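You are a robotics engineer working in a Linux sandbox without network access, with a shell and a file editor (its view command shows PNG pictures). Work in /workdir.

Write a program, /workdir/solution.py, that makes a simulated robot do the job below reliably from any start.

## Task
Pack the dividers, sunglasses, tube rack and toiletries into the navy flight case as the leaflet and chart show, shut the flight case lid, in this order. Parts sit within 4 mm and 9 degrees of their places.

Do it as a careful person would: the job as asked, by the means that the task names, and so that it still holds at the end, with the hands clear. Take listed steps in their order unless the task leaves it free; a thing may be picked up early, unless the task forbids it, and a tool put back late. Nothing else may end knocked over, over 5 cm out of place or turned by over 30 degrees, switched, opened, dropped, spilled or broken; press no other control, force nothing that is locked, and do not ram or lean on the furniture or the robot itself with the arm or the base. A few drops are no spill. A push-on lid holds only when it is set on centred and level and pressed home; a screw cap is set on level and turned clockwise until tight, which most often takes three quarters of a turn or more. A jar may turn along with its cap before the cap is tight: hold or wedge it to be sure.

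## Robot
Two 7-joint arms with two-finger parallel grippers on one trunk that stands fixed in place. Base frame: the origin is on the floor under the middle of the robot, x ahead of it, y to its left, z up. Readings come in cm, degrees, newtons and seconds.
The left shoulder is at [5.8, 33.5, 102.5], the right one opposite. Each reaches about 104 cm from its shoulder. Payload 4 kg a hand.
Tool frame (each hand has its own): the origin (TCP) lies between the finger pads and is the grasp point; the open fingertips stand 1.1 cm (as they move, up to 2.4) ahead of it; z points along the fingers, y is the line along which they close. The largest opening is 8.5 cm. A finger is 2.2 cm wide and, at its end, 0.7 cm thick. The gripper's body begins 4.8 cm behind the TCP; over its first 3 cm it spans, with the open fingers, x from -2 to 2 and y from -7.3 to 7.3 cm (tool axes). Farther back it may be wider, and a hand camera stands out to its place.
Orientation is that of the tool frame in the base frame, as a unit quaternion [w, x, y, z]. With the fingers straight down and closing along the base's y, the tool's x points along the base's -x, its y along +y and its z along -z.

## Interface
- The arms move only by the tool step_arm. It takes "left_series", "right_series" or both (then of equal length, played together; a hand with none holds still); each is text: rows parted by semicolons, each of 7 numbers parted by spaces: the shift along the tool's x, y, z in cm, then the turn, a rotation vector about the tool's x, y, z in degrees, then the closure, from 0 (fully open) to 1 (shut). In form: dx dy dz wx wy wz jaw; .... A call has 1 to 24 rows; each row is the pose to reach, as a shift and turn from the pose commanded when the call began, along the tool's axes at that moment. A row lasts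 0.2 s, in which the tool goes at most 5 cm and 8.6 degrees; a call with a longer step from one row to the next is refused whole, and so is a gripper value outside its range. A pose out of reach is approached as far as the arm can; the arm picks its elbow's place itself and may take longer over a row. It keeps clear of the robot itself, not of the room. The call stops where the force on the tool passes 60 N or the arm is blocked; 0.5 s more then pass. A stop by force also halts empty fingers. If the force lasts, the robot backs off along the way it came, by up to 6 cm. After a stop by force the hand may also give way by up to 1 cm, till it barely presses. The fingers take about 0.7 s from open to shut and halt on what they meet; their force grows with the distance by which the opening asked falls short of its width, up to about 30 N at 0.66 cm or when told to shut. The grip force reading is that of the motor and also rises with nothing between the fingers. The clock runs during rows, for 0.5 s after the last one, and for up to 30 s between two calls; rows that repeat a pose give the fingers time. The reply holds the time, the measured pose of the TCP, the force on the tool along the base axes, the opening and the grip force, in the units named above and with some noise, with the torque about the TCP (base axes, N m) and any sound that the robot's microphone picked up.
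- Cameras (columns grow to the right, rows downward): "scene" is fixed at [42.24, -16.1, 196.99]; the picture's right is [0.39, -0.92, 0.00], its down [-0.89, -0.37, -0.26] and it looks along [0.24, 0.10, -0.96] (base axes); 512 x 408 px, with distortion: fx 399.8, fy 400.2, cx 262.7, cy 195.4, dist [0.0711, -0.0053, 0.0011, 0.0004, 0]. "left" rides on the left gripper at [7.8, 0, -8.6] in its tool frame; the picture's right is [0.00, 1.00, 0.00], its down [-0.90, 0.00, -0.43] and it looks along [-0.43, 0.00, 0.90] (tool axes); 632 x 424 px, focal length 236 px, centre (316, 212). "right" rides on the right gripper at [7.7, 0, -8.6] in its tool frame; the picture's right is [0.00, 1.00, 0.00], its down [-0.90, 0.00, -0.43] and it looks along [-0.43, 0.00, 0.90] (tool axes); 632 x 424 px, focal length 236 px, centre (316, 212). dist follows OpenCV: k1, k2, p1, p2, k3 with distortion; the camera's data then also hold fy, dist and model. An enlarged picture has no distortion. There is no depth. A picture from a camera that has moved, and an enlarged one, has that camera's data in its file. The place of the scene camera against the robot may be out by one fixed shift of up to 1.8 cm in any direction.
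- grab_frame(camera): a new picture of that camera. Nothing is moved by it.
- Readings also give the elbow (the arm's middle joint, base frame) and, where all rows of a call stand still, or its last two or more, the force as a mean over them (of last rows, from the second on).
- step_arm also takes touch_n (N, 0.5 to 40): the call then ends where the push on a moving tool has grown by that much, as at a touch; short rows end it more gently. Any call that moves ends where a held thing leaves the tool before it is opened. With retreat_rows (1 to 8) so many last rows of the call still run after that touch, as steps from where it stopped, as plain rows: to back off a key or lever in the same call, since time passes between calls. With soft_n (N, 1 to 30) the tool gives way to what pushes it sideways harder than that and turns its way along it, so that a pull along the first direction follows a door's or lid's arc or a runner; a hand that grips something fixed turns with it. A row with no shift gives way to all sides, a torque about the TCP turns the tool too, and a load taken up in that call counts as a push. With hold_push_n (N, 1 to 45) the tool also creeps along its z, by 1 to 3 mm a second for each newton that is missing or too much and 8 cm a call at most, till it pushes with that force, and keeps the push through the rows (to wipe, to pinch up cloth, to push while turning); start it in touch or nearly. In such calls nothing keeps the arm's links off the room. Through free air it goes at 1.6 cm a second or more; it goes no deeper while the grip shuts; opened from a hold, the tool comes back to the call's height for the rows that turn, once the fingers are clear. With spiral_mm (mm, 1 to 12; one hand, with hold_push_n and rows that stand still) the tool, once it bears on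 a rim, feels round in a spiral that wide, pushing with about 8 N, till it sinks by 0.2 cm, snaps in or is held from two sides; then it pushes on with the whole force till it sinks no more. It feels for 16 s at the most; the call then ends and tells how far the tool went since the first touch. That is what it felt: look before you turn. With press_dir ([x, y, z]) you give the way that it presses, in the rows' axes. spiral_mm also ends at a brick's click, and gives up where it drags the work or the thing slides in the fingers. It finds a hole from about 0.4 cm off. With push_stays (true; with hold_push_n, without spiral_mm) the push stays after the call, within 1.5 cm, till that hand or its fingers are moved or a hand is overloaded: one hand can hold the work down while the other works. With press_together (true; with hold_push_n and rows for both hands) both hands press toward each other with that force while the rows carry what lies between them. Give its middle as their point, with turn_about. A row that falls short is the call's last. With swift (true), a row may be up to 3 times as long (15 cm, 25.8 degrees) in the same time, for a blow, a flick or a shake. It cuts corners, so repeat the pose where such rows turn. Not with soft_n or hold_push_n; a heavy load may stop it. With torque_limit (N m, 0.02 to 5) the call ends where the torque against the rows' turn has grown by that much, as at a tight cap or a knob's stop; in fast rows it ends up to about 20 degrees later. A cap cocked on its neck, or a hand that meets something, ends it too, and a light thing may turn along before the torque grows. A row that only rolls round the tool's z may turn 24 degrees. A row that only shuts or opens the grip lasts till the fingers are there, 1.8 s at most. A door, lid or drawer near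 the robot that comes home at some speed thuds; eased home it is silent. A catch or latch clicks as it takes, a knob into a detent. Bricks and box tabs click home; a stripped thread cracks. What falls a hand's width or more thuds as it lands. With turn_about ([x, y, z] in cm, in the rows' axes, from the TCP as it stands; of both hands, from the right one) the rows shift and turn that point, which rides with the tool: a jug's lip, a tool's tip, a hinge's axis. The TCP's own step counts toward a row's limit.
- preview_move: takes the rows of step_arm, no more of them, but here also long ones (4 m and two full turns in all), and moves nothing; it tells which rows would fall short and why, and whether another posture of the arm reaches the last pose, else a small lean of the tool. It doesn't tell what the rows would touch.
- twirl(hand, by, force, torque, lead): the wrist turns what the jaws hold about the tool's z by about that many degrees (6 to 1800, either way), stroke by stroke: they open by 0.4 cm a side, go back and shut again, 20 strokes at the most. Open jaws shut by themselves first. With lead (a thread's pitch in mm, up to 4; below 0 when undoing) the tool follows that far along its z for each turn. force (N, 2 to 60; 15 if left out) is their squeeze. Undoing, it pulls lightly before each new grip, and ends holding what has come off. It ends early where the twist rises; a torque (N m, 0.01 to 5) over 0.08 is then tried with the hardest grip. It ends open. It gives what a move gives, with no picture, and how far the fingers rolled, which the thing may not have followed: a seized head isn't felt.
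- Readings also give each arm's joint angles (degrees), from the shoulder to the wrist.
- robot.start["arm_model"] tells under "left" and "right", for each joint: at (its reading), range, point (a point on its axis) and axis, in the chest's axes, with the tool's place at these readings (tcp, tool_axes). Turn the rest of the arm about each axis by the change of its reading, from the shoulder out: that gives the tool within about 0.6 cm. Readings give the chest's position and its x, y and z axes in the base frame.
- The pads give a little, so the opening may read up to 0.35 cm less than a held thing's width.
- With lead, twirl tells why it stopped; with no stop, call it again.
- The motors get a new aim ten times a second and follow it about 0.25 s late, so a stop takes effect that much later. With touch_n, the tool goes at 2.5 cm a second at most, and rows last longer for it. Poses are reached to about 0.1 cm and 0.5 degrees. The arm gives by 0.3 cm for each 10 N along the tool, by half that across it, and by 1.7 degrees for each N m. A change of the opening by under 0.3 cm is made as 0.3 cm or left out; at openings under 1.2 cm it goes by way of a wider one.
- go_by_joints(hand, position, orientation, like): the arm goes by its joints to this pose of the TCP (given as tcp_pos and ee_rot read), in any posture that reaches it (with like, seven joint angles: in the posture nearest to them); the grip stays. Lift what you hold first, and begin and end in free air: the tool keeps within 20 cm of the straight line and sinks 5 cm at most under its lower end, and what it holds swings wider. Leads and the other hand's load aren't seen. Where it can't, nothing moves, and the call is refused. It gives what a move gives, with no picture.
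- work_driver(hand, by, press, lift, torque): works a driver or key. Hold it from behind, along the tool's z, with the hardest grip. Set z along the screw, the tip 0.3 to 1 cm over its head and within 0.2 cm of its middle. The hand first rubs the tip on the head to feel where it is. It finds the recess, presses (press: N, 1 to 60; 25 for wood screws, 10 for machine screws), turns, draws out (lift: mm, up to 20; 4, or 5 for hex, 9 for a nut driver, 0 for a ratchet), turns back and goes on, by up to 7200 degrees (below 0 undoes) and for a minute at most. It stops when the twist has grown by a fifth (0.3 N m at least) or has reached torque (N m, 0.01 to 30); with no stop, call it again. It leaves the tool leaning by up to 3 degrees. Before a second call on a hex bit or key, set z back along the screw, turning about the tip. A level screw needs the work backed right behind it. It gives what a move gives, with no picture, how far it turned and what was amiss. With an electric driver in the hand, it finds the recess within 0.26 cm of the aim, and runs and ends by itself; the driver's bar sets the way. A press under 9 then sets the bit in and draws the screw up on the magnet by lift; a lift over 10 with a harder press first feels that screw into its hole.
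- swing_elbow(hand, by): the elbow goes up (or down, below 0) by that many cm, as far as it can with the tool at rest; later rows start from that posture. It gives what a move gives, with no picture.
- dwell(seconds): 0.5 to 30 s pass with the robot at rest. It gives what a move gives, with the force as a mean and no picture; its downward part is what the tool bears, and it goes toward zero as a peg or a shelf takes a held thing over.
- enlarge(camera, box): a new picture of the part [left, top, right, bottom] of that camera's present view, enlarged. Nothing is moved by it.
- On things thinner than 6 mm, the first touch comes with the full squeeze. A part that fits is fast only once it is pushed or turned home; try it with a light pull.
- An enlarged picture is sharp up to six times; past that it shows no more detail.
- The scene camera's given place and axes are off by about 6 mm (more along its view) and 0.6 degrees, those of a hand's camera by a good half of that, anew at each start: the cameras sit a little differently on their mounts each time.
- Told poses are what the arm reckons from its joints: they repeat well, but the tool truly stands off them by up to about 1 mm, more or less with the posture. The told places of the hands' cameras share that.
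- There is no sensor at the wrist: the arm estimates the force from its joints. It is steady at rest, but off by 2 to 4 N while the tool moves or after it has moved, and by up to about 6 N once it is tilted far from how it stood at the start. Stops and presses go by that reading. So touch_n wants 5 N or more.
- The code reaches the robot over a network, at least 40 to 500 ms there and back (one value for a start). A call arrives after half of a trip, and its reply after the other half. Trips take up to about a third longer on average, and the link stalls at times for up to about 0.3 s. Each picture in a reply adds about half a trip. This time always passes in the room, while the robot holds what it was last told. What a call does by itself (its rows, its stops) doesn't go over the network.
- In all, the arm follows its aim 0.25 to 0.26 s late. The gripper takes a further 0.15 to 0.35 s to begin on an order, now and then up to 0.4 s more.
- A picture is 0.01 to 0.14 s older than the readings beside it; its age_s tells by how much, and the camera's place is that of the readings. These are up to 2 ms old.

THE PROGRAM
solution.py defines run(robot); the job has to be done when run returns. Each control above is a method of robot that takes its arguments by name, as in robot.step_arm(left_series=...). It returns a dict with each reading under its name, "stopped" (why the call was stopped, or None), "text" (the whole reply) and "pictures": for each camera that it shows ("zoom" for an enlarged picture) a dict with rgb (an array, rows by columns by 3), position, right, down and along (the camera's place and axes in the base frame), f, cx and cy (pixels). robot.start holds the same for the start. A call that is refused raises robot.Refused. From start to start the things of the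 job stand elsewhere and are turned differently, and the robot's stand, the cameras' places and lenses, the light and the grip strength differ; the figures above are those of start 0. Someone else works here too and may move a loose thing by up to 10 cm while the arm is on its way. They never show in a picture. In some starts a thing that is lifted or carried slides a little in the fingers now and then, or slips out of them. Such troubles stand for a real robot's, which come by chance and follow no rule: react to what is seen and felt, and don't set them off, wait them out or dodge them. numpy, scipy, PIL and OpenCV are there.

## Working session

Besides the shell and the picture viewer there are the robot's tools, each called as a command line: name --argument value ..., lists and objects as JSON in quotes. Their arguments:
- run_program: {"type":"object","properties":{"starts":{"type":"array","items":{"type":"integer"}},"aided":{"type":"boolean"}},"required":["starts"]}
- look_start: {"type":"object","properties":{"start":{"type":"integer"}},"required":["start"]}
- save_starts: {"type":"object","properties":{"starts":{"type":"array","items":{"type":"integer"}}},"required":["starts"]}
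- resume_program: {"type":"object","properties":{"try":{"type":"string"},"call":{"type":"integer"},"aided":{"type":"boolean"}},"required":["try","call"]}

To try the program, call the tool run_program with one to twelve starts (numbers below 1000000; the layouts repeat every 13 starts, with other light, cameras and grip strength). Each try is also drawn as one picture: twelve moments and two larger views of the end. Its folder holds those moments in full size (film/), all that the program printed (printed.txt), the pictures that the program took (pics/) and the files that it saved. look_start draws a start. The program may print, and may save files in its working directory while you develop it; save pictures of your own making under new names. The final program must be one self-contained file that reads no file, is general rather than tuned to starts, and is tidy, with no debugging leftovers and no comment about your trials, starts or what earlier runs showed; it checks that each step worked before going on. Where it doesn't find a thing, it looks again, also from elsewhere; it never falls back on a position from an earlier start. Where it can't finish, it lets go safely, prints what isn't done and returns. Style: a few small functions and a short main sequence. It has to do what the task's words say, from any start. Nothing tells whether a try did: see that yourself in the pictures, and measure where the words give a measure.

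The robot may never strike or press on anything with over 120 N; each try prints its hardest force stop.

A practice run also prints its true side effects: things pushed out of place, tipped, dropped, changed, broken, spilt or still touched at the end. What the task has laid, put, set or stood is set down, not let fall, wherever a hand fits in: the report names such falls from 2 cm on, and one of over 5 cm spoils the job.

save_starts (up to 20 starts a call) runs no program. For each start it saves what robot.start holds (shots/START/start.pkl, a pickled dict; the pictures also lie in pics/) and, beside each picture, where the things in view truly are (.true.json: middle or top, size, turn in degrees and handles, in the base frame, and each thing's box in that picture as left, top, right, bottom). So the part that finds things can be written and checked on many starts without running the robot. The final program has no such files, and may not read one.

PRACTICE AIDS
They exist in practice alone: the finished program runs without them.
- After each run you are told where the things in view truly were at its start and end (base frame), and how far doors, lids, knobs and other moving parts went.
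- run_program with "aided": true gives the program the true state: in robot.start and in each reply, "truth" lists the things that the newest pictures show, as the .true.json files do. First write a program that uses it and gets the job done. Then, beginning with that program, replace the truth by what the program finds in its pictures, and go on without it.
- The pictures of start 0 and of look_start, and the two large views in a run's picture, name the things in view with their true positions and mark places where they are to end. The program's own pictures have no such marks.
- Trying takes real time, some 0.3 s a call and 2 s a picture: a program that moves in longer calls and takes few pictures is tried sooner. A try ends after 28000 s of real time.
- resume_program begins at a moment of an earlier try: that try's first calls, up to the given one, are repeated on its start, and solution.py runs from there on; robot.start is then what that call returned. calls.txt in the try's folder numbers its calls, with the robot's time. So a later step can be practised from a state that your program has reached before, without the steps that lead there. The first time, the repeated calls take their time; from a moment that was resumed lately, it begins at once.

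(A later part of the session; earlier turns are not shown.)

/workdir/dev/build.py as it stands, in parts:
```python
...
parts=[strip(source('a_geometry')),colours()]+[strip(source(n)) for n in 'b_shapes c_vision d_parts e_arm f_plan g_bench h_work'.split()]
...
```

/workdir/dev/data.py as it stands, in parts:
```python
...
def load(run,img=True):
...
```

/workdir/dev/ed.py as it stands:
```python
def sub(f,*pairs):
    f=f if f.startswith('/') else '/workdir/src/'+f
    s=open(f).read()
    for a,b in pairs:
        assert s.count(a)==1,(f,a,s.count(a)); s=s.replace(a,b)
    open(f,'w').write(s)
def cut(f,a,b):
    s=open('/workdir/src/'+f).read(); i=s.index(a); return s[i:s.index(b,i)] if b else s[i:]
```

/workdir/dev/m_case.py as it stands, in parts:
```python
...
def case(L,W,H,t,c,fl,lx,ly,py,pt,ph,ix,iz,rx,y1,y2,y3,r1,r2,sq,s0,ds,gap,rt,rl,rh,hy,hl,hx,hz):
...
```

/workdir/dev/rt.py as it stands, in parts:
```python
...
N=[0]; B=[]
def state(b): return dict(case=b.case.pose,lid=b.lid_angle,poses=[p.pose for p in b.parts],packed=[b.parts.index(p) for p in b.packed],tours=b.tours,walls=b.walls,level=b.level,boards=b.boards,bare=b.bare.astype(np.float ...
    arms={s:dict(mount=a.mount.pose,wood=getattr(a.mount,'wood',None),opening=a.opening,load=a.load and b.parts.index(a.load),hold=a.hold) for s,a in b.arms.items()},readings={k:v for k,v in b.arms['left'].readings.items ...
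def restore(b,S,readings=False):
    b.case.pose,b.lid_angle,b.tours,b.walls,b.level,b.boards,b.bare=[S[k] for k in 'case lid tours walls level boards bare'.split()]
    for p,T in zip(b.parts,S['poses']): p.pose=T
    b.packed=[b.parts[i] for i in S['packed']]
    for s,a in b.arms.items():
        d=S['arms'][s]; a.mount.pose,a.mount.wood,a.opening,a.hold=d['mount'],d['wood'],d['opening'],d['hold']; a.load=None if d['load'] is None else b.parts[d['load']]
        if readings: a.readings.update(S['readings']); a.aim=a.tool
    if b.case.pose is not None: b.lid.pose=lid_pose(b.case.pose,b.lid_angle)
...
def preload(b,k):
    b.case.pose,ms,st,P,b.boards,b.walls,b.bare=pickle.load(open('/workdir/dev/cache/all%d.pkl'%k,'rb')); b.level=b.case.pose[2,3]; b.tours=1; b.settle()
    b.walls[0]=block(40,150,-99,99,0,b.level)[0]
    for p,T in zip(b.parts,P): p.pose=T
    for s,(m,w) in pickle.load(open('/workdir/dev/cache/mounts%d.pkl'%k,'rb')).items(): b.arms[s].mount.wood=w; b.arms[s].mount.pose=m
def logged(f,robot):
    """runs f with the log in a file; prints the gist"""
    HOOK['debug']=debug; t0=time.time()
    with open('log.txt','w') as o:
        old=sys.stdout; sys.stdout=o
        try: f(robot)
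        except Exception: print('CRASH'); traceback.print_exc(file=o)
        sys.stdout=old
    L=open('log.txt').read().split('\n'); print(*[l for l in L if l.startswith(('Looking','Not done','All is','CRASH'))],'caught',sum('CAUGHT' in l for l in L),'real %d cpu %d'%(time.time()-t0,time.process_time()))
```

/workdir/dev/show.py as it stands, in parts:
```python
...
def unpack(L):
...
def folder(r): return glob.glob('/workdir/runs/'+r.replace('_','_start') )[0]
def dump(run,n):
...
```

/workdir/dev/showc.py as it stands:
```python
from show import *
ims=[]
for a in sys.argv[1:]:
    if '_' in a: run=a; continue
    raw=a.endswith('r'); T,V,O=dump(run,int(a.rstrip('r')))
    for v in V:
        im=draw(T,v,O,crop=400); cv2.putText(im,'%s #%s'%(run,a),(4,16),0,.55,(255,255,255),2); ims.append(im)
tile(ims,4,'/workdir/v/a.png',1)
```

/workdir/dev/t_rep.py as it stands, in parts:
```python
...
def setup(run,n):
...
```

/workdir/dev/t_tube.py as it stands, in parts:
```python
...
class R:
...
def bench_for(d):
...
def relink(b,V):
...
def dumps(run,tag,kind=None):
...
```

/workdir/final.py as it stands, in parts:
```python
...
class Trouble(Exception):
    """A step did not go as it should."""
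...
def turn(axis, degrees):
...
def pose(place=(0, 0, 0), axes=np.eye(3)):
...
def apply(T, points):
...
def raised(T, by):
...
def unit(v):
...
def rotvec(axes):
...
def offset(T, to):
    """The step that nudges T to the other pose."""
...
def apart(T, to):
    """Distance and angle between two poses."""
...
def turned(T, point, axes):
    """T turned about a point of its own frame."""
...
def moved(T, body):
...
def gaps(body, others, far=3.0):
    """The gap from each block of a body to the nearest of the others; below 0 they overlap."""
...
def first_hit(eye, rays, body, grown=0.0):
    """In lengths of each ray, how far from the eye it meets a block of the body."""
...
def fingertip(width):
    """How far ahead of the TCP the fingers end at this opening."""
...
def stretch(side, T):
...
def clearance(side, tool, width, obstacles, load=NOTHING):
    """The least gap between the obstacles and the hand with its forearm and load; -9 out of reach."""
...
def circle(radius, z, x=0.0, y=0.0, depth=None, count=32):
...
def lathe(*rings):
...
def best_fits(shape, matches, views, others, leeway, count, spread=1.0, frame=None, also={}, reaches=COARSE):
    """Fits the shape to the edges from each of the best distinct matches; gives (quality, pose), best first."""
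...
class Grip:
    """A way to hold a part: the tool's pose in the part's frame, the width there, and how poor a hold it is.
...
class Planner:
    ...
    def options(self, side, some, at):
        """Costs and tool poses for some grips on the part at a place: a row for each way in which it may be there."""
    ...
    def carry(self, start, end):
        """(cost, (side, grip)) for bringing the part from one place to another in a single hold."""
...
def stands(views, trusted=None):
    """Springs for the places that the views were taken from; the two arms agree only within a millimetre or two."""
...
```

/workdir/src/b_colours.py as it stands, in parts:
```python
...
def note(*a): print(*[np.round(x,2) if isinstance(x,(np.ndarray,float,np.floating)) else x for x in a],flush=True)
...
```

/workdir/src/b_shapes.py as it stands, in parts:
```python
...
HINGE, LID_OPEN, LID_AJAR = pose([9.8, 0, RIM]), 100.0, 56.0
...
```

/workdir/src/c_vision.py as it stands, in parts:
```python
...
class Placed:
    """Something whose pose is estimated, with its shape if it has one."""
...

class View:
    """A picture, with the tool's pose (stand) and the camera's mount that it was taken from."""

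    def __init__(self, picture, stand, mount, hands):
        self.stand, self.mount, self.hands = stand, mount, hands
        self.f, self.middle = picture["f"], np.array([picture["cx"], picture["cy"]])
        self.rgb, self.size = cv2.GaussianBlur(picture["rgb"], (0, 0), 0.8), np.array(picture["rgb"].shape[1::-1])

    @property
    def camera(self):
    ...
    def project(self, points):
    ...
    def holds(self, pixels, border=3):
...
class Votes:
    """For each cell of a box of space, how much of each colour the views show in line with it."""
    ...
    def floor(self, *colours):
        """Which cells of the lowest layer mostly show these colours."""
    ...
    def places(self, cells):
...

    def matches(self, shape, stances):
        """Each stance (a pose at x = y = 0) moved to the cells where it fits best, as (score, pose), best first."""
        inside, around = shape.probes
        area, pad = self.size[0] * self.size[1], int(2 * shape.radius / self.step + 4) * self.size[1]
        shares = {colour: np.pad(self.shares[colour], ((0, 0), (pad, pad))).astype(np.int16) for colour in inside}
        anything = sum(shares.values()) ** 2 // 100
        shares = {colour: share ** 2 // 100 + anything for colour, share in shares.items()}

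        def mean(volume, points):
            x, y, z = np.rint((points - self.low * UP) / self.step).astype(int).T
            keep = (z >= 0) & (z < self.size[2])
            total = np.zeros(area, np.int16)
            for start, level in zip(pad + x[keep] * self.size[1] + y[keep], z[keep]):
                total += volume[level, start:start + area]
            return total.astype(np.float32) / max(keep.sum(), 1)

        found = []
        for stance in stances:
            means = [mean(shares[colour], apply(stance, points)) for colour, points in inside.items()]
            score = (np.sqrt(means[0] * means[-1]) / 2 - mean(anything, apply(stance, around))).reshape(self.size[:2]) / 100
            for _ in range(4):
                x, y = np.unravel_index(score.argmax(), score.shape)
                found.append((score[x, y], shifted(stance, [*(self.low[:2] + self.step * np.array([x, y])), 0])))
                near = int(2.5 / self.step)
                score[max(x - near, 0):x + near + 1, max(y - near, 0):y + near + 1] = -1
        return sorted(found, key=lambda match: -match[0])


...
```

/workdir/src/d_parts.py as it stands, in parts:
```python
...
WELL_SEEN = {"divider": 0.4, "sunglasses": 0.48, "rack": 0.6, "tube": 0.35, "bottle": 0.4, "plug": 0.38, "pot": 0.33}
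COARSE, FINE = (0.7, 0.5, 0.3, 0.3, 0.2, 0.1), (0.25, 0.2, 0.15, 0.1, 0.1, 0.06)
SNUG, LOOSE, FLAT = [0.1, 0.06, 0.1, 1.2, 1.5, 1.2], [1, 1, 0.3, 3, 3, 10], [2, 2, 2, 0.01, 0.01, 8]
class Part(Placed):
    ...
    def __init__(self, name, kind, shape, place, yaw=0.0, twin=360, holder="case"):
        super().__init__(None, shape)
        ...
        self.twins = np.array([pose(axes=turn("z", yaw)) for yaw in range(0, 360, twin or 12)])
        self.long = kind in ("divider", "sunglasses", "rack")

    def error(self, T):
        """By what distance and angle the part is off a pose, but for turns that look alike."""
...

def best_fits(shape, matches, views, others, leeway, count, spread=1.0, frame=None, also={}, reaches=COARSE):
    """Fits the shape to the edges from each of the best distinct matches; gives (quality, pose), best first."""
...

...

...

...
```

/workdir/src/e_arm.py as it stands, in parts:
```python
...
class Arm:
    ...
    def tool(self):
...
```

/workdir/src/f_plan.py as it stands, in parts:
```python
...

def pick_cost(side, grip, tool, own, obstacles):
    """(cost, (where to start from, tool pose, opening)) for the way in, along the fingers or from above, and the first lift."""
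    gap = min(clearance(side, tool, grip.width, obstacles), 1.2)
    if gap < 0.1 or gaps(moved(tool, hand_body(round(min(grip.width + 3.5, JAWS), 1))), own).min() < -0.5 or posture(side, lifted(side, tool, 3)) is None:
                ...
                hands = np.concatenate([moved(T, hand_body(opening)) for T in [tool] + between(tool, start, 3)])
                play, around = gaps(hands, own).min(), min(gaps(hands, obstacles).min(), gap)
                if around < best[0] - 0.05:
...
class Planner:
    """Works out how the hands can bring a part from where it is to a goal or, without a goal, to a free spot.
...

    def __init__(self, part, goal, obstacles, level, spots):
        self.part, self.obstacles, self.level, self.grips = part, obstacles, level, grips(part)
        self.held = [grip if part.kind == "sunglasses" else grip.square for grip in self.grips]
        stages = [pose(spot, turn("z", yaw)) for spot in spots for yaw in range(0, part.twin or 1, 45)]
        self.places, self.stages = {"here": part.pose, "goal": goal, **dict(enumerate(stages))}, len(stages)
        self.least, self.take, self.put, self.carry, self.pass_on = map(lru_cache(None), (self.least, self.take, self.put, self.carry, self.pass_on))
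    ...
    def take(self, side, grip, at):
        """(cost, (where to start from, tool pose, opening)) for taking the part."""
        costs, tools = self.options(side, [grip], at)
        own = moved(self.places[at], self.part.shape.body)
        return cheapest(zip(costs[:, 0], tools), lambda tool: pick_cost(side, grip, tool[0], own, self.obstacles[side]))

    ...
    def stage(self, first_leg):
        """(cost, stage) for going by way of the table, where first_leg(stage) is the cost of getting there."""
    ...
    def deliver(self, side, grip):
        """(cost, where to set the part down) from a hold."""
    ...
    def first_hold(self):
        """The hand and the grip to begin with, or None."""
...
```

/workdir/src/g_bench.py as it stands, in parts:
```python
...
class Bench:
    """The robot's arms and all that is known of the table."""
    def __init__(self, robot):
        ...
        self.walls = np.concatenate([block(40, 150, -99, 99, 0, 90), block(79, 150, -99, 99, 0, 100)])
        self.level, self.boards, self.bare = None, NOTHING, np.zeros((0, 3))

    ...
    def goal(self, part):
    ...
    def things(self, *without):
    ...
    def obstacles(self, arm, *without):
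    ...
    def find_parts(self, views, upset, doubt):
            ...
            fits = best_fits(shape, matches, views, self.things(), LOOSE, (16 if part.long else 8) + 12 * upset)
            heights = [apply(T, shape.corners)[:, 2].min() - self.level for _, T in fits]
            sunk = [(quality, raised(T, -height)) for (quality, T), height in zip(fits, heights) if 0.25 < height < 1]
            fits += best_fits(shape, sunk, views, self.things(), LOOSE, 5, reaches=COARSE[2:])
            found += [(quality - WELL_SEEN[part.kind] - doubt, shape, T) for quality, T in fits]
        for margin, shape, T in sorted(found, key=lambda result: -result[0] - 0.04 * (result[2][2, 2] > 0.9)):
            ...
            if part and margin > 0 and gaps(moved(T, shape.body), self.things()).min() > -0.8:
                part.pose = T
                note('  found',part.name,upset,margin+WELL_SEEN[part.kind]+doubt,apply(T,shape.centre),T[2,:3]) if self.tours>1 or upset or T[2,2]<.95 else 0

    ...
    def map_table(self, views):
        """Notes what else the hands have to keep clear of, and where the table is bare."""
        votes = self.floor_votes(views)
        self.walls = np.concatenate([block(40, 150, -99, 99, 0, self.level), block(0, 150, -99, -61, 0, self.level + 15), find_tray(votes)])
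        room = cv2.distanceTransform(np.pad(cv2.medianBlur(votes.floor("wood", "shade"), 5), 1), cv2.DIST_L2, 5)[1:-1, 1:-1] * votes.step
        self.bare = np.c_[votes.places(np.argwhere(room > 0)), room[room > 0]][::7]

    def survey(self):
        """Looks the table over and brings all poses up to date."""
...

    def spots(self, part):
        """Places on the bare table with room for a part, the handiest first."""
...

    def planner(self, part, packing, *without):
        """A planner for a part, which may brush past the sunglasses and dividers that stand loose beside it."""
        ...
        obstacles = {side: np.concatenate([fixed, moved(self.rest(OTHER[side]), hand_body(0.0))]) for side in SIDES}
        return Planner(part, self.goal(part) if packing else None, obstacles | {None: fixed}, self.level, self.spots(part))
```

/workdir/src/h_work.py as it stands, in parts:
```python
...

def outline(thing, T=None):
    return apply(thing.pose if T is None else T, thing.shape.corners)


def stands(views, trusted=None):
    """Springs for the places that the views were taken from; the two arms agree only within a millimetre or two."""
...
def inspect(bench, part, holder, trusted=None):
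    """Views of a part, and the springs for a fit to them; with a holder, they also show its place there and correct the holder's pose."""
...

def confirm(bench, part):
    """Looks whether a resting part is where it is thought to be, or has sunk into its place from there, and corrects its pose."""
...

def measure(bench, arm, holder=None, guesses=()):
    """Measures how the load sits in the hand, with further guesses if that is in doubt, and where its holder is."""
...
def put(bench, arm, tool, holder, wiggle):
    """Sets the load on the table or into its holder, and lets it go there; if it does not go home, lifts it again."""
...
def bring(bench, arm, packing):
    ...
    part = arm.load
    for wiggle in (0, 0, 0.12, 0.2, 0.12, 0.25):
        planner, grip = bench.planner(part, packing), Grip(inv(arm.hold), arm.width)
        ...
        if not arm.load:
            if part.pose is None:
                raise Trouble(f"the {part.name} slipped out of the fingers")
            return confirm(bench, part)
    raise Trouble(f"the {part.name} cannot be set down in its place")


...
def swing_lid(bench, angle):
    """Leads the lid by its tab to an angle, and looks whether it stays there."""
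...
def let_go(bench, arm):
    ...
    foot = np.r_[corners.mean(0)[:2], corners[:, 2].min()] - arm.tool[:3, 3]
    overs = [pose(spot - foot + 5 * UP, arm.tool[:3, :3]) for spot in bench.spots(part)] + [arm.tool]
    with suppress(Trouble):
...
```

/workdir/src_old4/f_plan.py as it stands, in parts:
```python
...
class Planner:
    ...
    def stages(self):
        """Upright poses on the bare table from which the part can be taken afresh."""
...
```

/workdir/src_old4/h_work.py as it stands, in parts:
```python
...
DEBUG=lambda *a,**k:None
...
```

View /workdir/v/a.png

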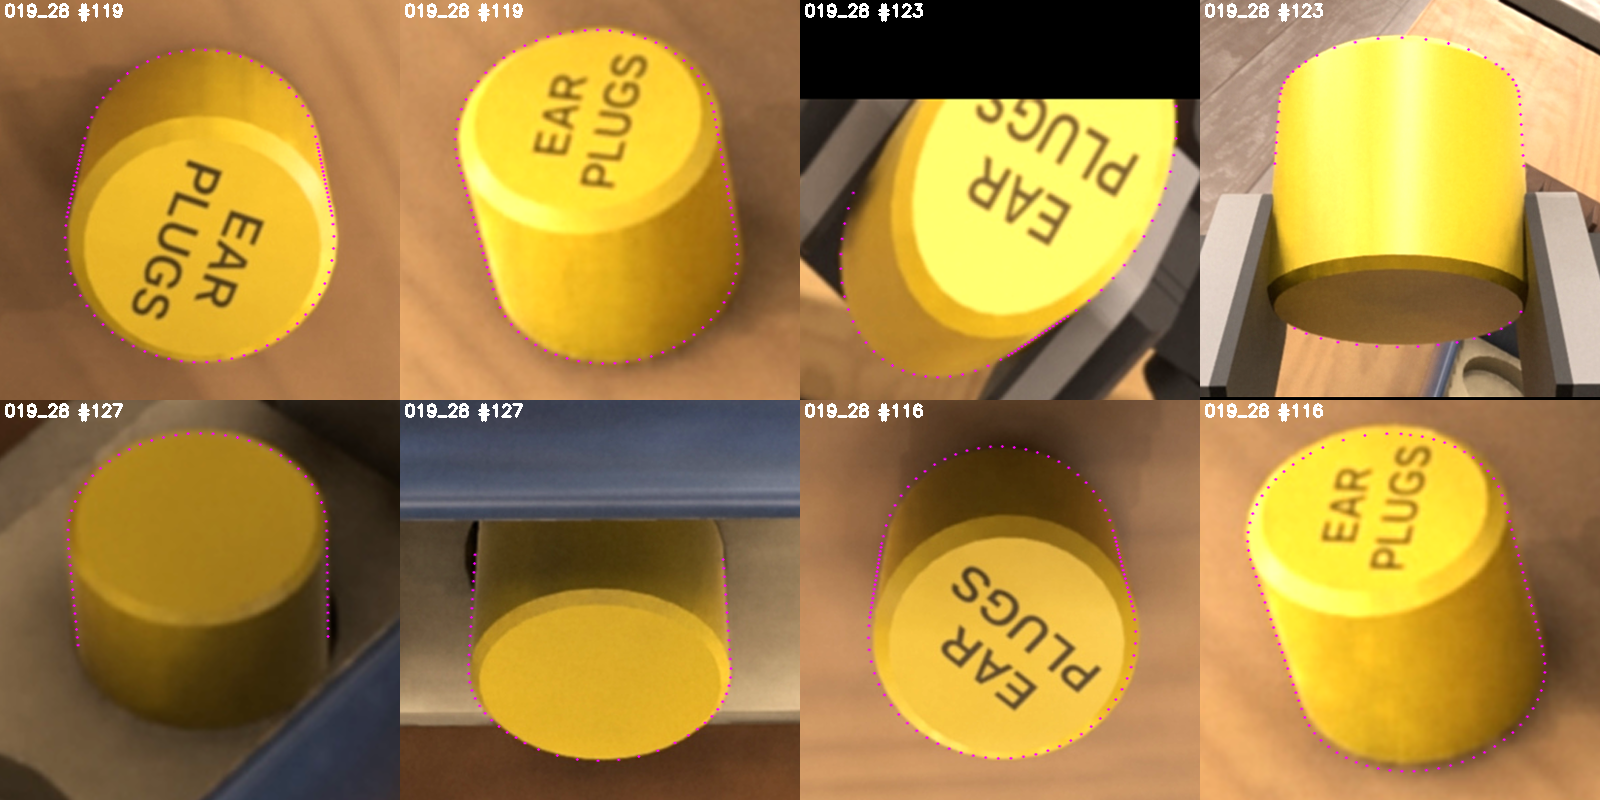

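```bash
cd /workdir/dev; export OMP_NUM_THREADS=1 OPENBLAS_NUM_THREADS=1; cat > t_x.py <<'E'
from t_rep import *
d,b,V,arm=setup('019_28',48); p=arm.load; arm.hold=inv(arm.tool)@d['things'][0][1]
P=b.planner(p,True); g=Grip(inv(arm.hold),arm.width); print(b.spots(p)); print(g.tool)
c,T=P.options(arm.side,[g],'goal'); print(c.T,[stretch(arm.side,t[0]) for t in T])
print([round(P.put(arm.side,g,at)[0],1) for at in range(P.stages)]); print([round(P.carry(at,'goal')[0],1) for at in range(P.stages)])
print(len(b.bare),b.bare[:,2].max())
for run,n in (('019_31',37),('019_31',41),('019_31',42),('019_30',40),('019_30',41),('019_30',43)):
    d,b,V,arm=setup(run,n); p=arm.load; tool=arm.tool
    for rs in (FINE,COARSE):
        q,T=best_fits(p.shape,[(1,tool@arm.hold)],V,b.things(p),SNUG,9,0,tool,stands(V,arm.mount),rs)[0]; print(run,n,rs[0],round(q,2),offset(arm.hold,inv(tool)@T),offset(b.goal(p),T))
E
python t_x.py; python showc.py 019_30 41 43 44 019_31 47
```

```text
[array([ 86.8 , -38.  ,  73.79])]
[[ 1.   -0.    0.1  -0.02]
 [-0.   -1.   -0.   -0.06]
 [ 0.1   0.   -1.    4.53]
 [ 0.    0.    0.    1.  ]]
[[inf inf]] [np.float64(75.90203884113784), np.float64(81.05342445781247)]
[inf, inf, inf, inf]
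[np.float64(1.2), np.float64(1.4), np.float64(3.0), np.float64(1.3)]
4042 12.400001
019_31 37 0.25 0.61 [ 0.05 -0.04  0.08  0.16  0.29  0.17] [-0.2  -0.03  0.38  0.26  0.55  0.02]
019_31 37 0.7 0.56 [ 0.16 -0.83  0.07 10.73  0.92 -3.06] [-0.99  0.05  0.51  0.75 11.6   0.02]
019_31 41 0.25 0.59 [-0.01  0.05 -0.04 -0.67 -0.1   0.29] [ 0.03  0.01  0.7   0.14 -0.75 -0.02]
019_31 41 0.7 0.57 [ 0.05 -0.76 -0.    9.99  0.3  -2.99] [-0.77  0.04  0.78  0.41 10.4   0.05]
019_31 42 0.25 0.6 [ 0.05  0.54 -0.06 -6.69  0.4   2.41] [-0.18  0.05  6.74  0.4   2.72 -0.24]
019_31 42 0.7 0.49 [ 0.11 -0.1  -0.11  1.51  0.84 -0.36] [-0.8   0.11  6.88  0.76 11.37  0.09]
019_30 40 0.25 0.42 [-0.   -0.04  0.07  0.21  0.71  0.03] [-10.8  -15.17  23.4   45.85  47.76 -81.95]
019_30 40 0.7 0.37 [ 0.08  0.02 -0.02 -0.66  0.85  0.05] [-10.92 -15.16  23.47  46.44  48.16 -81.23]
019_30 41 0.25 0.55 [-0.3  -0.02  0.15  0.15 -1.29 -0.09] [ 0.17  0.2   6.33  1.18 -0.27 -0.05]
019_30 41 0.7 0.55 [-0.27 -0.02  0.16  0.08 -1.35 -0.05] [ 0.16  0.18  6.31  1.24 -0.19 -0.04]
019_30 43 0.25 0.55 [ 0.02  0.01 -0.06  0.13 -0.05 -0.04] [-0.04  0.07  0.47  0.16  0.07  0.13]
019_30 43 0.7 0.54 [ 0.06 -0.01 -0.08  0.38  0.07 -0.1 ] [-0.02  0.03  0.47  0.04 -0.16  0.04]
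```

View /workdir/v/a.png

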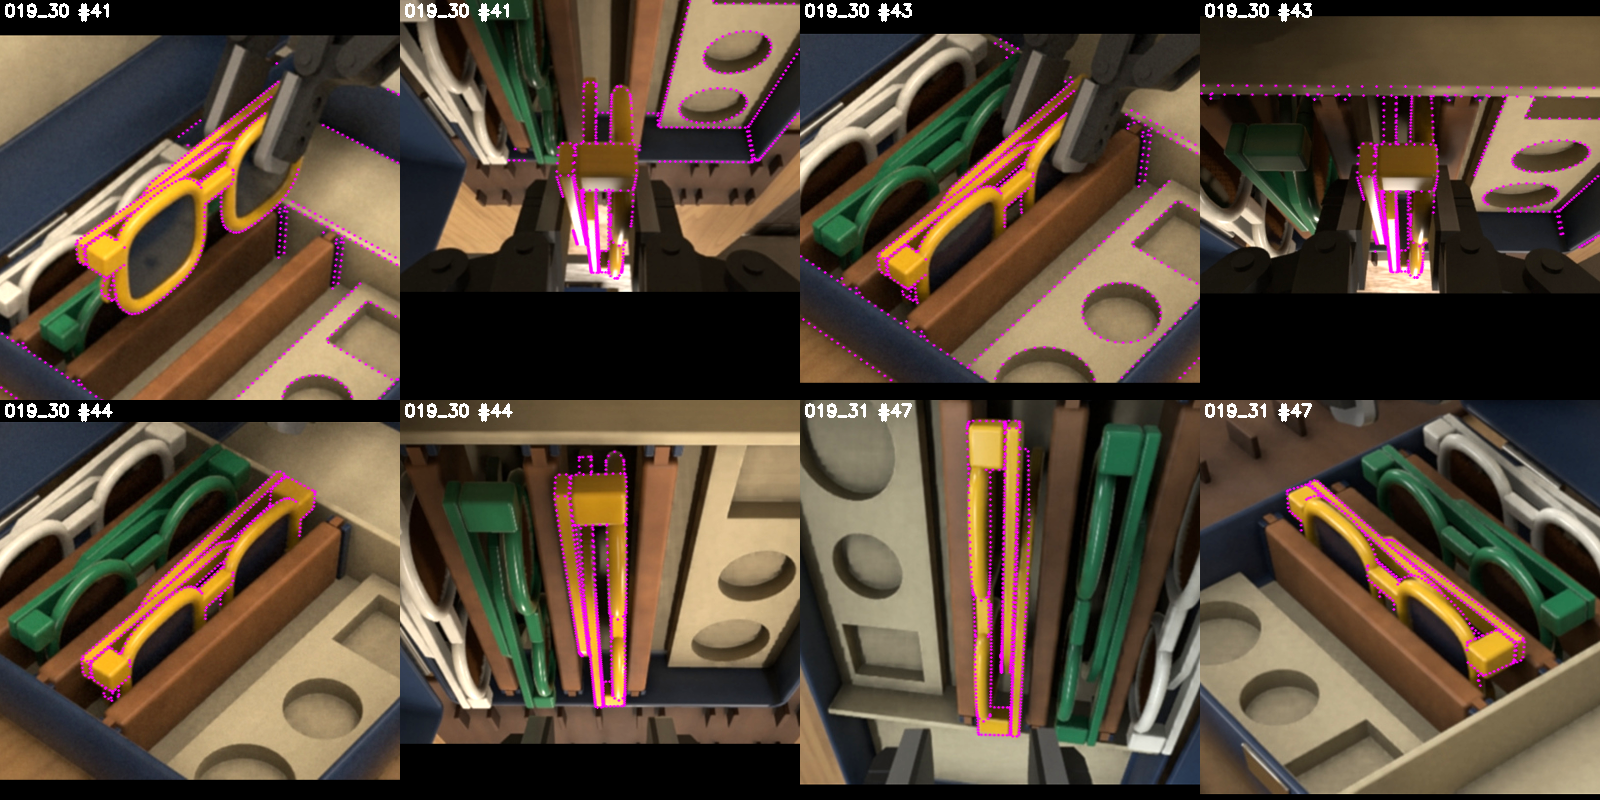

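```bash
cd /workdir/dev; cp -r ../src ../src_old6; export OMP_NUM_THREADS=1 OPENBLAS_NUM_THREADS=1; python - <<'E'
from ed import *
# upright refits, tumbled flag
sub('g_bench.py',(cut('g_bench.py','            heights = [apply','            found += [(quality'),
'''            upright = [(quality, stood(T, shape, self.level)) for quality, T in fits if abs(T[2, 2]) > 0.95]
            fits += best_fits(shape, upright, views, self.things(), LOOSE, 5, reaches=COARSE[2:])
'''),('''                part.pose = T
''','''                part.pose, part.tumbled = T, upset > 0
'''))
sub('d_parts.py',('''        self.long = kind in ("divider", "sunglasses", "rack")
''','''        self.long, self.tumbled = kind in ("divider", "sunglasses", "rack"), False
'''),('''def best_fits(''','''def stood(T, shape, level):
    """The pose that a shape has if it stands upright on the table where it is."""
    return pose([*apply(T, shape.centre)[:2], level], turn("z", np.degrees(np.arctan2(T[1, 0], T[0, 0]))))


def lettering(pot, views, others):
    """1 if the views show lettering on the pot's top, -1 if they show it plain, 0 if they do not show it."""
    points = apply(pot.pose, lathe(*((radius, 2 * pot.shape.centre[2]) for radius in (0.25, 0.45, 0.65, 0.85))))
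    signs = [0]
    for view in views:
        eye, pixels = view.camera[:3, 3], view.project(points)[0]
        clear = first_hit(eye, points - eye, np.concatenate([view.hands, others]), 0.2) > 1
        if unit(eye - points[0]) @ pot.pose[:3, 2] > 0.3 and view.holds(pixels).all() and clear.all():
            low, high = np.percentile(view.rgb[tuple(pixels.astype(int).T[::-1])][:, 0], (5, 95))
            signs.append(1 if low < 0.75 * high else -1)
    return max(signs) or min(signs)


def best_fits('''))
# stages
sub('g_bench.py',(cut('g_bench.py','        room = cv2.distanceTransform','    def survey'),
'''        standing = [part for part in self.to_pack if part.pose is not None and outline(part)[:, 2].min() < self.level + 0.3]
        self.floor, self.bare = votes, cv2.medianBlur(votes.floor("wood", "shade"), 5) | cv2.dilate(votes.covered(standing), np.ones((7, 7)))

'''),(cut('g_bench.py','    def spots(self, part):','    def planner'),
'''    def stages(self, part):
        """Upright poses for a part at five places on the bare table, the handiest first."""
        free = self.bare & ~self.floor.covered([other for other in self.parts if other is not part and other.pose is not None])
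        room = cv2.distanceTransform(np.pad(free, 1), cv2.DIST_L2, 5)[1:-1, 1:-1] * self.floor.step
        cells = np.argwhere(room > 2.5)[::7]
        spots, others, found = self.floor.places(cells), self.things(part), []
        worth = np.minimum(room[tuple(cells.T)], 4 + part.shape.radius) - 0.12 * np.hypot(2 * (spots[:, 0] - 64), spots[:, 1] - self.case.pose[1, 3])
        for spot in spots[np.argsort(-worth)]:
            if len(found) < 5 and all(np.linalg.norm(spot - poses[0][:2, 3]) > 8 for poses in found):
                poses = [pose([*spot, self.level], turn("z", yaw)) for yaw in range(0, part.twin or 1, 45)]
                poses = [T for T in poses if room[tuple(self.floor.cells(outline(part, T)).T)].min() > 0.8
                         and gaps(moved(T, part.shape.body), others).min() > 1]
                found += [poses] * bool(poses)
        return [T for poses in found for T in poses]

'''),('''        return Planner(part, self.goal(part) if packing else None, obstacles | {None: fixed}, self.level, self.spots(part))''',
'''        return Planner(part, self.goal(part) if packing else None, obstacles | {None: fixed}, self.level, self.stages(part))'''),
('''        self.level, self.boards, self.bare = None, NOTHING, np.zeros((0, 3))''','''        self.level, self.boards, self.floor, self.bare = None, NOTHING, None, None'''),
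('''"""Notes what else the hands have to keep clear of, and where the table is bare."""''','''"""Notes what else the hands have to keep clear of, and where the table is bare but for the parts."""'''))
sub('c_vision.py',('''    def matches(self, shape, stances):''','''    def cells(self, points):
        return np.clip(np.rint((points[:, :2] - self.low[:2]) / self.step), 0, self.size[:2] - 1).astype(np.int32)

    def covered(self, things):
        """Which cells of a layer lie under these things."""
        mask = np.zeros(self.size[:2], np.uint8)
        for thing in things:
            cv2.fillConvexPoly(mask, cv2.convexHull(self.cells(outline(thing))[:, ::-1].copy()), 1)
        return mask

    def matches(self, shape, stances):'''),('''class View:''','''def outline(thing, T=None):
    return apply(thing.pose if T is None else T, thing.shape.corners)


class View:'''))
sub('f_plan.py',('''    def __init__(self, part, goal, obstacles, level, spots):''','''    def __init__(self, part, goal, obstacles, level, stages):'''),
('''        stages = [pose(spot, turn("z", yaw)) for spot in spots for yaw in range(0, part.twin or 1, 45)]
''',''),
('''def pick_cost(side, grip, tool, own, obstacles):
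    """(cost, (where to start from, tool pose, opening)) for the way in, along the fingers or from above, and the first lift."""
    gap = min(clearance(side, tool, grip.width, obstacles), 1.2)''','''def pick_cost(side, grip, tool, own, obstacles, give):
    """(cost, (where to start from, tool pose, opening)) for the way in and the first lift, if the obstacles give way by so much."""
    gap = min(clearance(side, tool, grip.width, obstacles) + give, 1.2)'''),
('min(gaps(hands, obstacles).min(), gap)','min(gaps(hands, obstacles).min() + give, gap)'),
('''        own = moved(self.places[at], self.part.shape.body)
''','''        own, goal = moved(self.places[at], self.part.shape.body), self.places["goal"]
        give = 0.45 if at == "here" and goal is not None and self.part.error(goal)[0] < 2 else 0
'''),('own, self.obstacles[side]))','own, self.obstacles[side], give))'))
sub('h_work.py',(cut('h_work.py','def outline(','def stands('),''),
(cut('h_work.py','def confirm(','def measure('),
'''def best_guess(bench, part, guesses, views, leeway, schedules, frame=None, also={}):
    """(quality, pose) of the best fit from any of the guesses, by any of the schedules of reaches."""
    return max((best_fits(part.shape, [(1, T) for T in guesses], views, bench.things(part), leeway, 999, 0, frame, also, reaches)[0]
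                for reaches in schedules), key=lambda result: result[0])


def right_way_round(bench, part, views, free):
    """Of the poses in which a part would fill the same room, the one that the views bear out best."""
    def score(T):
        quality, T = best_guess(bench, part, [T], views, SNUG, [FINE], None, free)
        return quality + (0.1 * lettering(Placed(T, part.shape), views, bench.things(part)) if part.kind == "pot" else 0), T

    turns = Rotation.create_group("O" if part.kind == "plug" else "D2").as_matrix()
    as_thought, best = score(part.pose), max((score(turned(part.pose, part.shape.centre, axes)) for axes in turns), key=lambda result: result[0])
    note('   way round',as_thought[0],best[0],apart(part.pose,best[1]))
    return best[1] if best[0] > as_thought[0] + 0.02 else part.pose


def confirm(bench, part):
    """Looks whether a resting part is where it is thought to be, or has sunk into its place from there, and corrects its pose."""
    holder, guesses, leeway, schedules = bench.holder(part), [part.pose], [0.4, 0.4, 0.15, 1.5, 1.5, 5], [FINE, COARSE[1:]]
    inside = holder.pose is not None and part.error(bench.goal(part))[0] < 1.5
    before=part.pose
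    views, free = inspect(bench, part, holder if inside else None)
    if inside:
        seat, free = min(bench.goal(part) @ part.twins, key=lambda T: apart(T, part.pose)[1]), {}
        guesses = [part.pose, seat] if part.long else [pose(seat[:3, 3], part.pose[:3, :3])]
        leeway, schedules = (leeway, schedules) if part.long else ([0.06, 0.06, 0.1, 1.5, 1.5, 3], [FINE])
    elif part.pose[2, 2] < 0.9:
        leeway = [0.3] * 3 + [3] * 3
    quality, part.pose = best_guess(bench, part, guesses, views, leeway, schedules, None, free)
    note('  confirm',quality,part.error(before),DEBUG('confirm',[part],views,bench.things(part)))
    if quality < WELL_SEEN[part.kind] * (0.5 if inside else 0.75):
        part.pose = None
        raise Trouble(f"the {part.name} is not where it was")
    if part.tumbled and (not inside or part.kind in ("plug", "pot")):
        part.pose = right_way_round(bench, part, views, free)


def find_hold(bench, arm, views, guesses):
    """Searches the views for the load, which may have slid or swung between the pads; tells whether it is there."""
    part, tool, pads, wanted = arm.load, arm.tool, (fingertip(arm.width) - 0.9) * UP, WELL_SEEN[arm.load.kind]
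    free = stands(views, arm.mount)
    quality, part.pose = best_guess(bench, part, [tool @ hold for hold in guesses], views, SNUG, [FINE, COARSE][:1 + part.long], tool, free)
    if quality < wanted:
        swings = [raised(turned(tool, pads, turn("y", angle)) @ hold, -slide)
                  for hold in guesses for angle in (0, 7, -7, 15, -15, 25, -25, 38, -38, 50, -50) for slide in (0, 0.8, 1.6)]
        other, T = best_guess(bench, part, swings, views, [0.4, 0.15, 0.4, 2, 5, 2], [COARSE[1:]], tool, free)
        note('   search',quality,other,offset(arm.hold,inv(tool)@T)) if other>quality+0.06 else 0
        if other > max(quality + 0.08, 0.8 * wanted):
            quality, part.pose = other, T
    return quality > 0.4 * wanted


'''),
('for wiggle in (0, 0, 0.12, 0.2, 0.12, 0.25):','for wiggle in [0.1 * (part.kind == "rack")] * 2 + [0.12, 0.2, 0.12, 0.25]:'),
('''    if part.pose is None:
        raise Trouble(f"the {part.name} is not to be seen")
''','''    if part.pose is None:
        if bench.tours % 2 == 0:
            swing_lid(bench, LID_AJAR if bench.lid_angle > 80 else LID_OPEN)
        raise Trouble(f"the {part.name} is not to be seen")
'''),
('''    overs = [pose(spot - foot + 5 * UP, arm.tool[:3, :3]) for spot in bench.spots(part)] + [arm.tool]''',
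'''    overs = [pose(stage[:3, 3] - foot + 5 * UP, arm.tool[:3, :3]) for stage in bench.stages(part)] + [arm.tool]'''))
sub('/workdir/dev/rt.py',("bare=b.bare.astype(np.float32),","bare=b.bare,tumbled=[p.tumbled for p in b.parts],"),
("    b.packed=[b.parts[i] for i in S['packed']]\n","    b.packed=[b.parts[i] for i in S['packed']]\n    for p,t in zip(b.parts,S.get('tumbled',[])): p.tumbled=t\n    floor(b)\n"),
("def restore(","""def floor(b):
    if b.level is None: return
    b.floor=Votes([], (44, -66, b.level + 0.2), (112, 66, b.level + 0.5), 0.4, NOTHING)
    if b.bare is not None and b.bare.shape[1]==3:
        m=np.zeros(b.floor.size[:2],np.uint8)
        for c,r in zip(b.floor.cells(b.bare),b.bare[:,2]): cv2.circle(m,(int(c[1]),int(c[0])),int(r/.4),1,-1)
        b.bare=m|cv2.dilate(b.floor.covered([p for p in b.to_pack if p.pose is not None and outline(p)[:,2].min()<b.level+.3]),np.ones((7,7)))
def restore("""),("    for s,(m,w) in pickle","    floor(b)\n    for s,(m,w) in pickle"))
E
cat > t_x.py <<'E'
from t_rep import *
import time
d,b,V,arm=setup('019_28',48); p=arm.load; arm.hold=inv(arm.tool)@d['things'][0][1]
b.bare|=cv2.dilate(b.floor.covered([Placed(dump('019_28',44)[0][0].pose,p.shape)]),np.ones((7,7)))
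t0=time.time(); S=b.stages(p); print(time.time()-t0,[(T[:2,3].round().tolist(),round(rotvec(T[:3,:3])[2])) for T in S])
P=b.planner(p,True); g=Grip(inv(arm.hold),arm.width); print(P.deliver(arm.side,g))
for run,n in (('019_30',44),('019_31',47)):
    d=pickle.load(open(folder(run)+'/d%03d.pkl'%n,'rb')); b=bench_for(d); p=b.parts[5]; P=b.planner(p,True); h=P.first_hold(); print(h and (h[0],h[1].tool[:3,3],P.take(*h,'here')[0],P.take(*h,'here')[1][2],P.deliver(*h)))
# way round on all confirms
for run in ('019_28','019_30','019_31'):
  for n,d in dumps(run,'confirm',['divider','bottle','plug','pot']):
    b=bench_for(d); V=relink(b,unpack(d['views'])); name,T=d['things'][0]; p=next(p for p in b.parts if p.name==name and np.allclose(p.pose,T))
    if p.kind=='bottle' and name!='lip balm': continue
    inside=p.error(b.goal(p))[0]<1.5; free={} if inside else stands(V); out=[]
    for axes in Rotation.create_group("O" if p.kind == "plug" else "D2").as_matrix():
        q,T2=best_guess(b,p,[turned(p.pose,p.shape.centre,axes)],V,SNUG,[FINE],None,free)
        out.append((round(q,2),round(p.error(T2)[1]),lettering(Placed(T2,p.shape),V,b.things(p)) if p.kind=='pot' else ''))
    print(run,n,name,inside,*sorted([(float(a),b_,c) for a,b_,c in out],reverse=True)[:4])
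E
python t_x.py
```

```text
0.025124788284301758 [([89.0, -38.0], 0), ([89.0, -38.0], 45), ([89.0, -38.0], 90), ([89.0, -38.0], 135), ([76.0, -5.0], 0), ([61.0, -34.0], 90), ([64.0, 58.0], 0), ([78.0, 57.0], 0)]
(np.float64(4.877084861402843), 5)
('left', array([ 0.  , -0.03,  5.33]), np.float64(2.349548775453556), 2.6, (np.float64(2.0137808886548085), 'goal'))
('left', array([-3.2 , -0.03,  6.08]), np.float64(2.1250031007488865), 2.6, (np.float64(1.953405759216081), 'goal'))
019_28 3 divider False (0.64, 180, '') (0.64, 180, '') (0.64, 0, '') (0.64, 0, '')
019_28 8 divider True (0.76, 0, '') (0.76, 0, '') (0.73, 180, '') (0.73, 180, '')
019_28 9 divider False (0.66, 0, '') (0.66, 0, '') (0.64, 180, '') (0.64, 180, '')
019_28 14 divider True (0.72, 0, '') (0.72, 0, '') (0.69, 180, '') (0.69, 180, '')
019_28 15 divider False (0.53, 0, '') (0.53, 0, '') (0.52, 180, '') (0.52, 180, '')
019_28 20 divider True (0.8, 0, '') (0.8, 0, '') (0.78, 180, '') (0.78, 180, '')
019_28 93 lip balm False (0.72, 0, '') (0.72, 0, '') (0.58, 180, '') (0.58, 180, '')
019_28 98 lip balm True (0.53, 0, '') (0.53, 0, '') (0.39, 180, '') (0.39, 180, '')
019_28 105 plug False (0.76, 0, '') (0.7, 180, '') (0.7, 180, '') (0.58, 180, '')
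019_28 109 plug False (0.78, 0, '') (0.73, 180, '') (0.73, 180, '') (0.7, 180, '')
019_28 110 plug False (0.73, 0, '') (0.66, 180, '') (0.66, 179, '') (0.58, 179, '')
019_28 115 plug True (0.6, 0, '') (0.42, 180, '') (0.42, 180, '') (0.41, 180, '')
019_28 116 earplug pot False (0.69, 0, 1) (0.69, 0, 1) (0.68, 180, 0) (0.68, 180, 0)
019_28 119 earplug pot False (0.81, 180, 1) (0.81, 180, 1) (0.81, 0, 0) (0.81, 0, 0)
019_28 127 earplug pot True (0.62, 180, 0) (0.62, 180, 0) (0.61, 0, -1) (0.61, 0, -1)
019_28 128 mint tin False (0.51, 0, 1) (0.51, 0, 1) (0.21, 180, 0) (0.21, 180, 0)
019_28 133 mint tin True (0.49, 0, 1) (0.49, 0, 1) (0.26, 180, 0) (0.26, 180, 0)
019_30 3 divider False (0.7, 0, '') (0.7, 0, '') (0.66, 180, '') (0.66, 180, '')
019_30 8 divider True (0.86, 0, '') (0.86, 0, '') (0.84, 180, '') (0.84, 180, '')
019_30 9 divider False (0.68, 0, '') (0.68, 0, '') (0.66, 180, '') (0.66, 180, '')
019_30 14 divider True (0.75, 180, '') (0.75, 180, '') (0.75, 0, '') (0.75, 0, '')
019_30 15 divider False (0.59, 179, '') (0.59, 179, '') (0.59, 0, '') (0.59, 0, '')
019_30 20 divider True (0.71, 0, '') (0.71, 0, '') (0.7, 180, '') (0.7, 180, '')
019_30 89 lip balm False (0.74, 0, '') (0.74, 0, '') (0.57, 180, '') (0.57, 180, '')
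019_30 94 lip balm True (0.47, 0, '') (0.47, 0, '') (0.35, 179, '') (0.35, 179, '')
019_30 101 plug False (0.71, 0, '') (0.64, 180, '') (0.64, 180, '') (0.52, 180, '')
019_30 106 plug True (0.6, 0, '') (0.47, 180, '') (0.47, 179, '') (0.39, 180, '')
019_30 107 earplug pot False (0.67, 180, 0) (0.67, 180, 0) (0.67, 0, 1) (0.67, 0, 1)
019_30 112 earplug pot True (0.61, 180, 0) (0.61, 180, 0) (0.61, 0, 1) (0.61, 0, 1)
019_30 113 mint tin False (0.53, 0, 1) (0.53, 0, 1) (0.29, 179, 0) (0.29, 179, 0)
019_30 118 mint tin True (0.4, 0, 1) (0.4, 0, 1) (0.22, 180, 0) (0.22, 180, 0)
019_31 3 divider False (0.69, 0, '') (0.69, 0, '') (0.68, 180, '') (0.68, 180, '')
019_31 8 divider True (0.79, 0, '') (0.79, 0, '') (0.77, 180, '') (0.77, 180, '')
019_31 9 divider False (0.69, 0, '') (0.69, 0, '') (0.68, 180, '') (0.68, 180, '')
019_31 14 divider True (0.72, 0, '') (0.72, 0, '') (0.7, 180, '') (0.7, 180, '')
019_31 15 divider False (0.57, 180, '') (0.57, 180, '') (0.57, 0, '') (0.57, 0, '')
019_31 20 divider True (0.67, 0, '') (0.67, 0, '') (0.66, 180, '') (0.66, 180, '')
019_31 92 lip balm False (0.75, 0, '') (0.75, 0, '') (0.57, 180, '') (0.57, 180, '')
019_31 97 lip balm True (0.45, 0, '') (0.45, 0, '') (0.36, 179, '') (0.36, 179, '')
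019_31 104 plug False (0.68, 0, '') (0.61, 180, '') (0.61, 180, '') (0.5, 180, '')
019_31 109 plug True (0.61, 0, '') (0.46, 180, '') (0.46, 180, '') (0.39, 180, '')
019_31 110 earplug pot False (0.68, 180, 0) (0.68, 180, 0) (0.68, 0, 1) (0.68, 0, 1)
019_31 115 earplug pot True (0.64, 0, 1) (0.64, 0, 1) (0.63, 180, 0) (0.63, 180, 0)
019_31 116 mint tin False (0.53, 0, 1) (0.53, 0, 1) (0.26, 180, 0) (0.26, 180, 0)
019_31 121 mint tin True (0.45, 0, 1) (0.45, 0, 1) (0.19, 180, 0) (0.19, 180, 0)
```

```bash
cd /workdir/dev; export OMP_NUM_THREADS=1 OPENBLAS_NUM_THREADS=1; python - <<'E'
from ed import *
sub('h_work.py',('as_thought[0] + 0.02 else','as_thought[0] + (0.02 if part.pose[2, 2] > 0.95 else 0.005) else'))
sub('/workdir/dev/rt.py',("'real %d cpu %d'%(time.time()-t0,time.process_time()))","'real %d cpu %d MB %d'%(time.time()-t0,time.process_time(),__import__('resource').getrusage(0).ru_maxrss//1024))"))
E
cat > t_x.py <<'E'
from t_tube import *
import resource,g_bench
d=pickle.load(open(folder('019_29')+'/d001.pkl','rb'))
R.start=d['state']['readings']; b=Bench(R); V=relink(b,unpack(d['views']))
for s,a in b.arms.items(): a.mount.wood=d['state']['arms'][s]['wood']
def tour(): b.tours+=1; return V
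b.tour=tour; b.survey(); print(resource.getrusage(0).ru_maxrss//1024,'MB',b.parts[6].pose)
print([(T[:2,3].round().tolist(),round(rotvec(T[:3,:3])[2])) for T in b.stages(b.parts[6])])
cv2.imwrite('/workdir/v/a.png',cv2.resize(b.bare[::-1,::-1]*255,None,fx=2,fy=2))
E
python t_x.py; free -m; df -h /workdir | tail -1; python build.py
```

```text
refine 0.64 [68.1   0.08 73.82]
lid 0.48 99.28 
  found yellow sunglasses 0 0.61 [85.39 26.55 75.47] [ 0.02 -0.87 -0.5 ]
refine 0.64 [68.08  0.06 73.84]
missing []
236 MB [[-0.77 -0.63 -0.   94.71]
 [ 0.63 -0.77 -0.   -3.06]
 [ 0.   -0.    1.   73.87]
 [ 0.    0.    0.    1.  ]]
[([69.0, 52.0], 0), ([69.0, 52.0], 45), ([69.0, 52.0], 90), ([69.0, 52.0], 135), ([76.0, -51.0], 0), ([76.0, -51.0], 45), ([76.0, -51.0], 90), ([76.0, -51.0], 135), ([77.0, 52.0], 0), ([77.0, 52.0], 45), ([77.0, 52.0], 90), ([77.0, 52.0], 135), ([61.0, 50.0], 0), ([61.0, 50.0], 45), ([61.0, 50.0], 90), ([61.0, 50.0], 135), ([84.0, -51.0], 0), ([84.0, -51.0], 45), ([84.0, -51.0], 90), ([84.0, -51.0], 135)]
               total        used        free      shared  buff/cache   available
Mem:            3984         359        3411          13         454        3624
Swap:              0           0           0
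/dev/vda        252G  5.1G   77G   7% /
1754 lines
```

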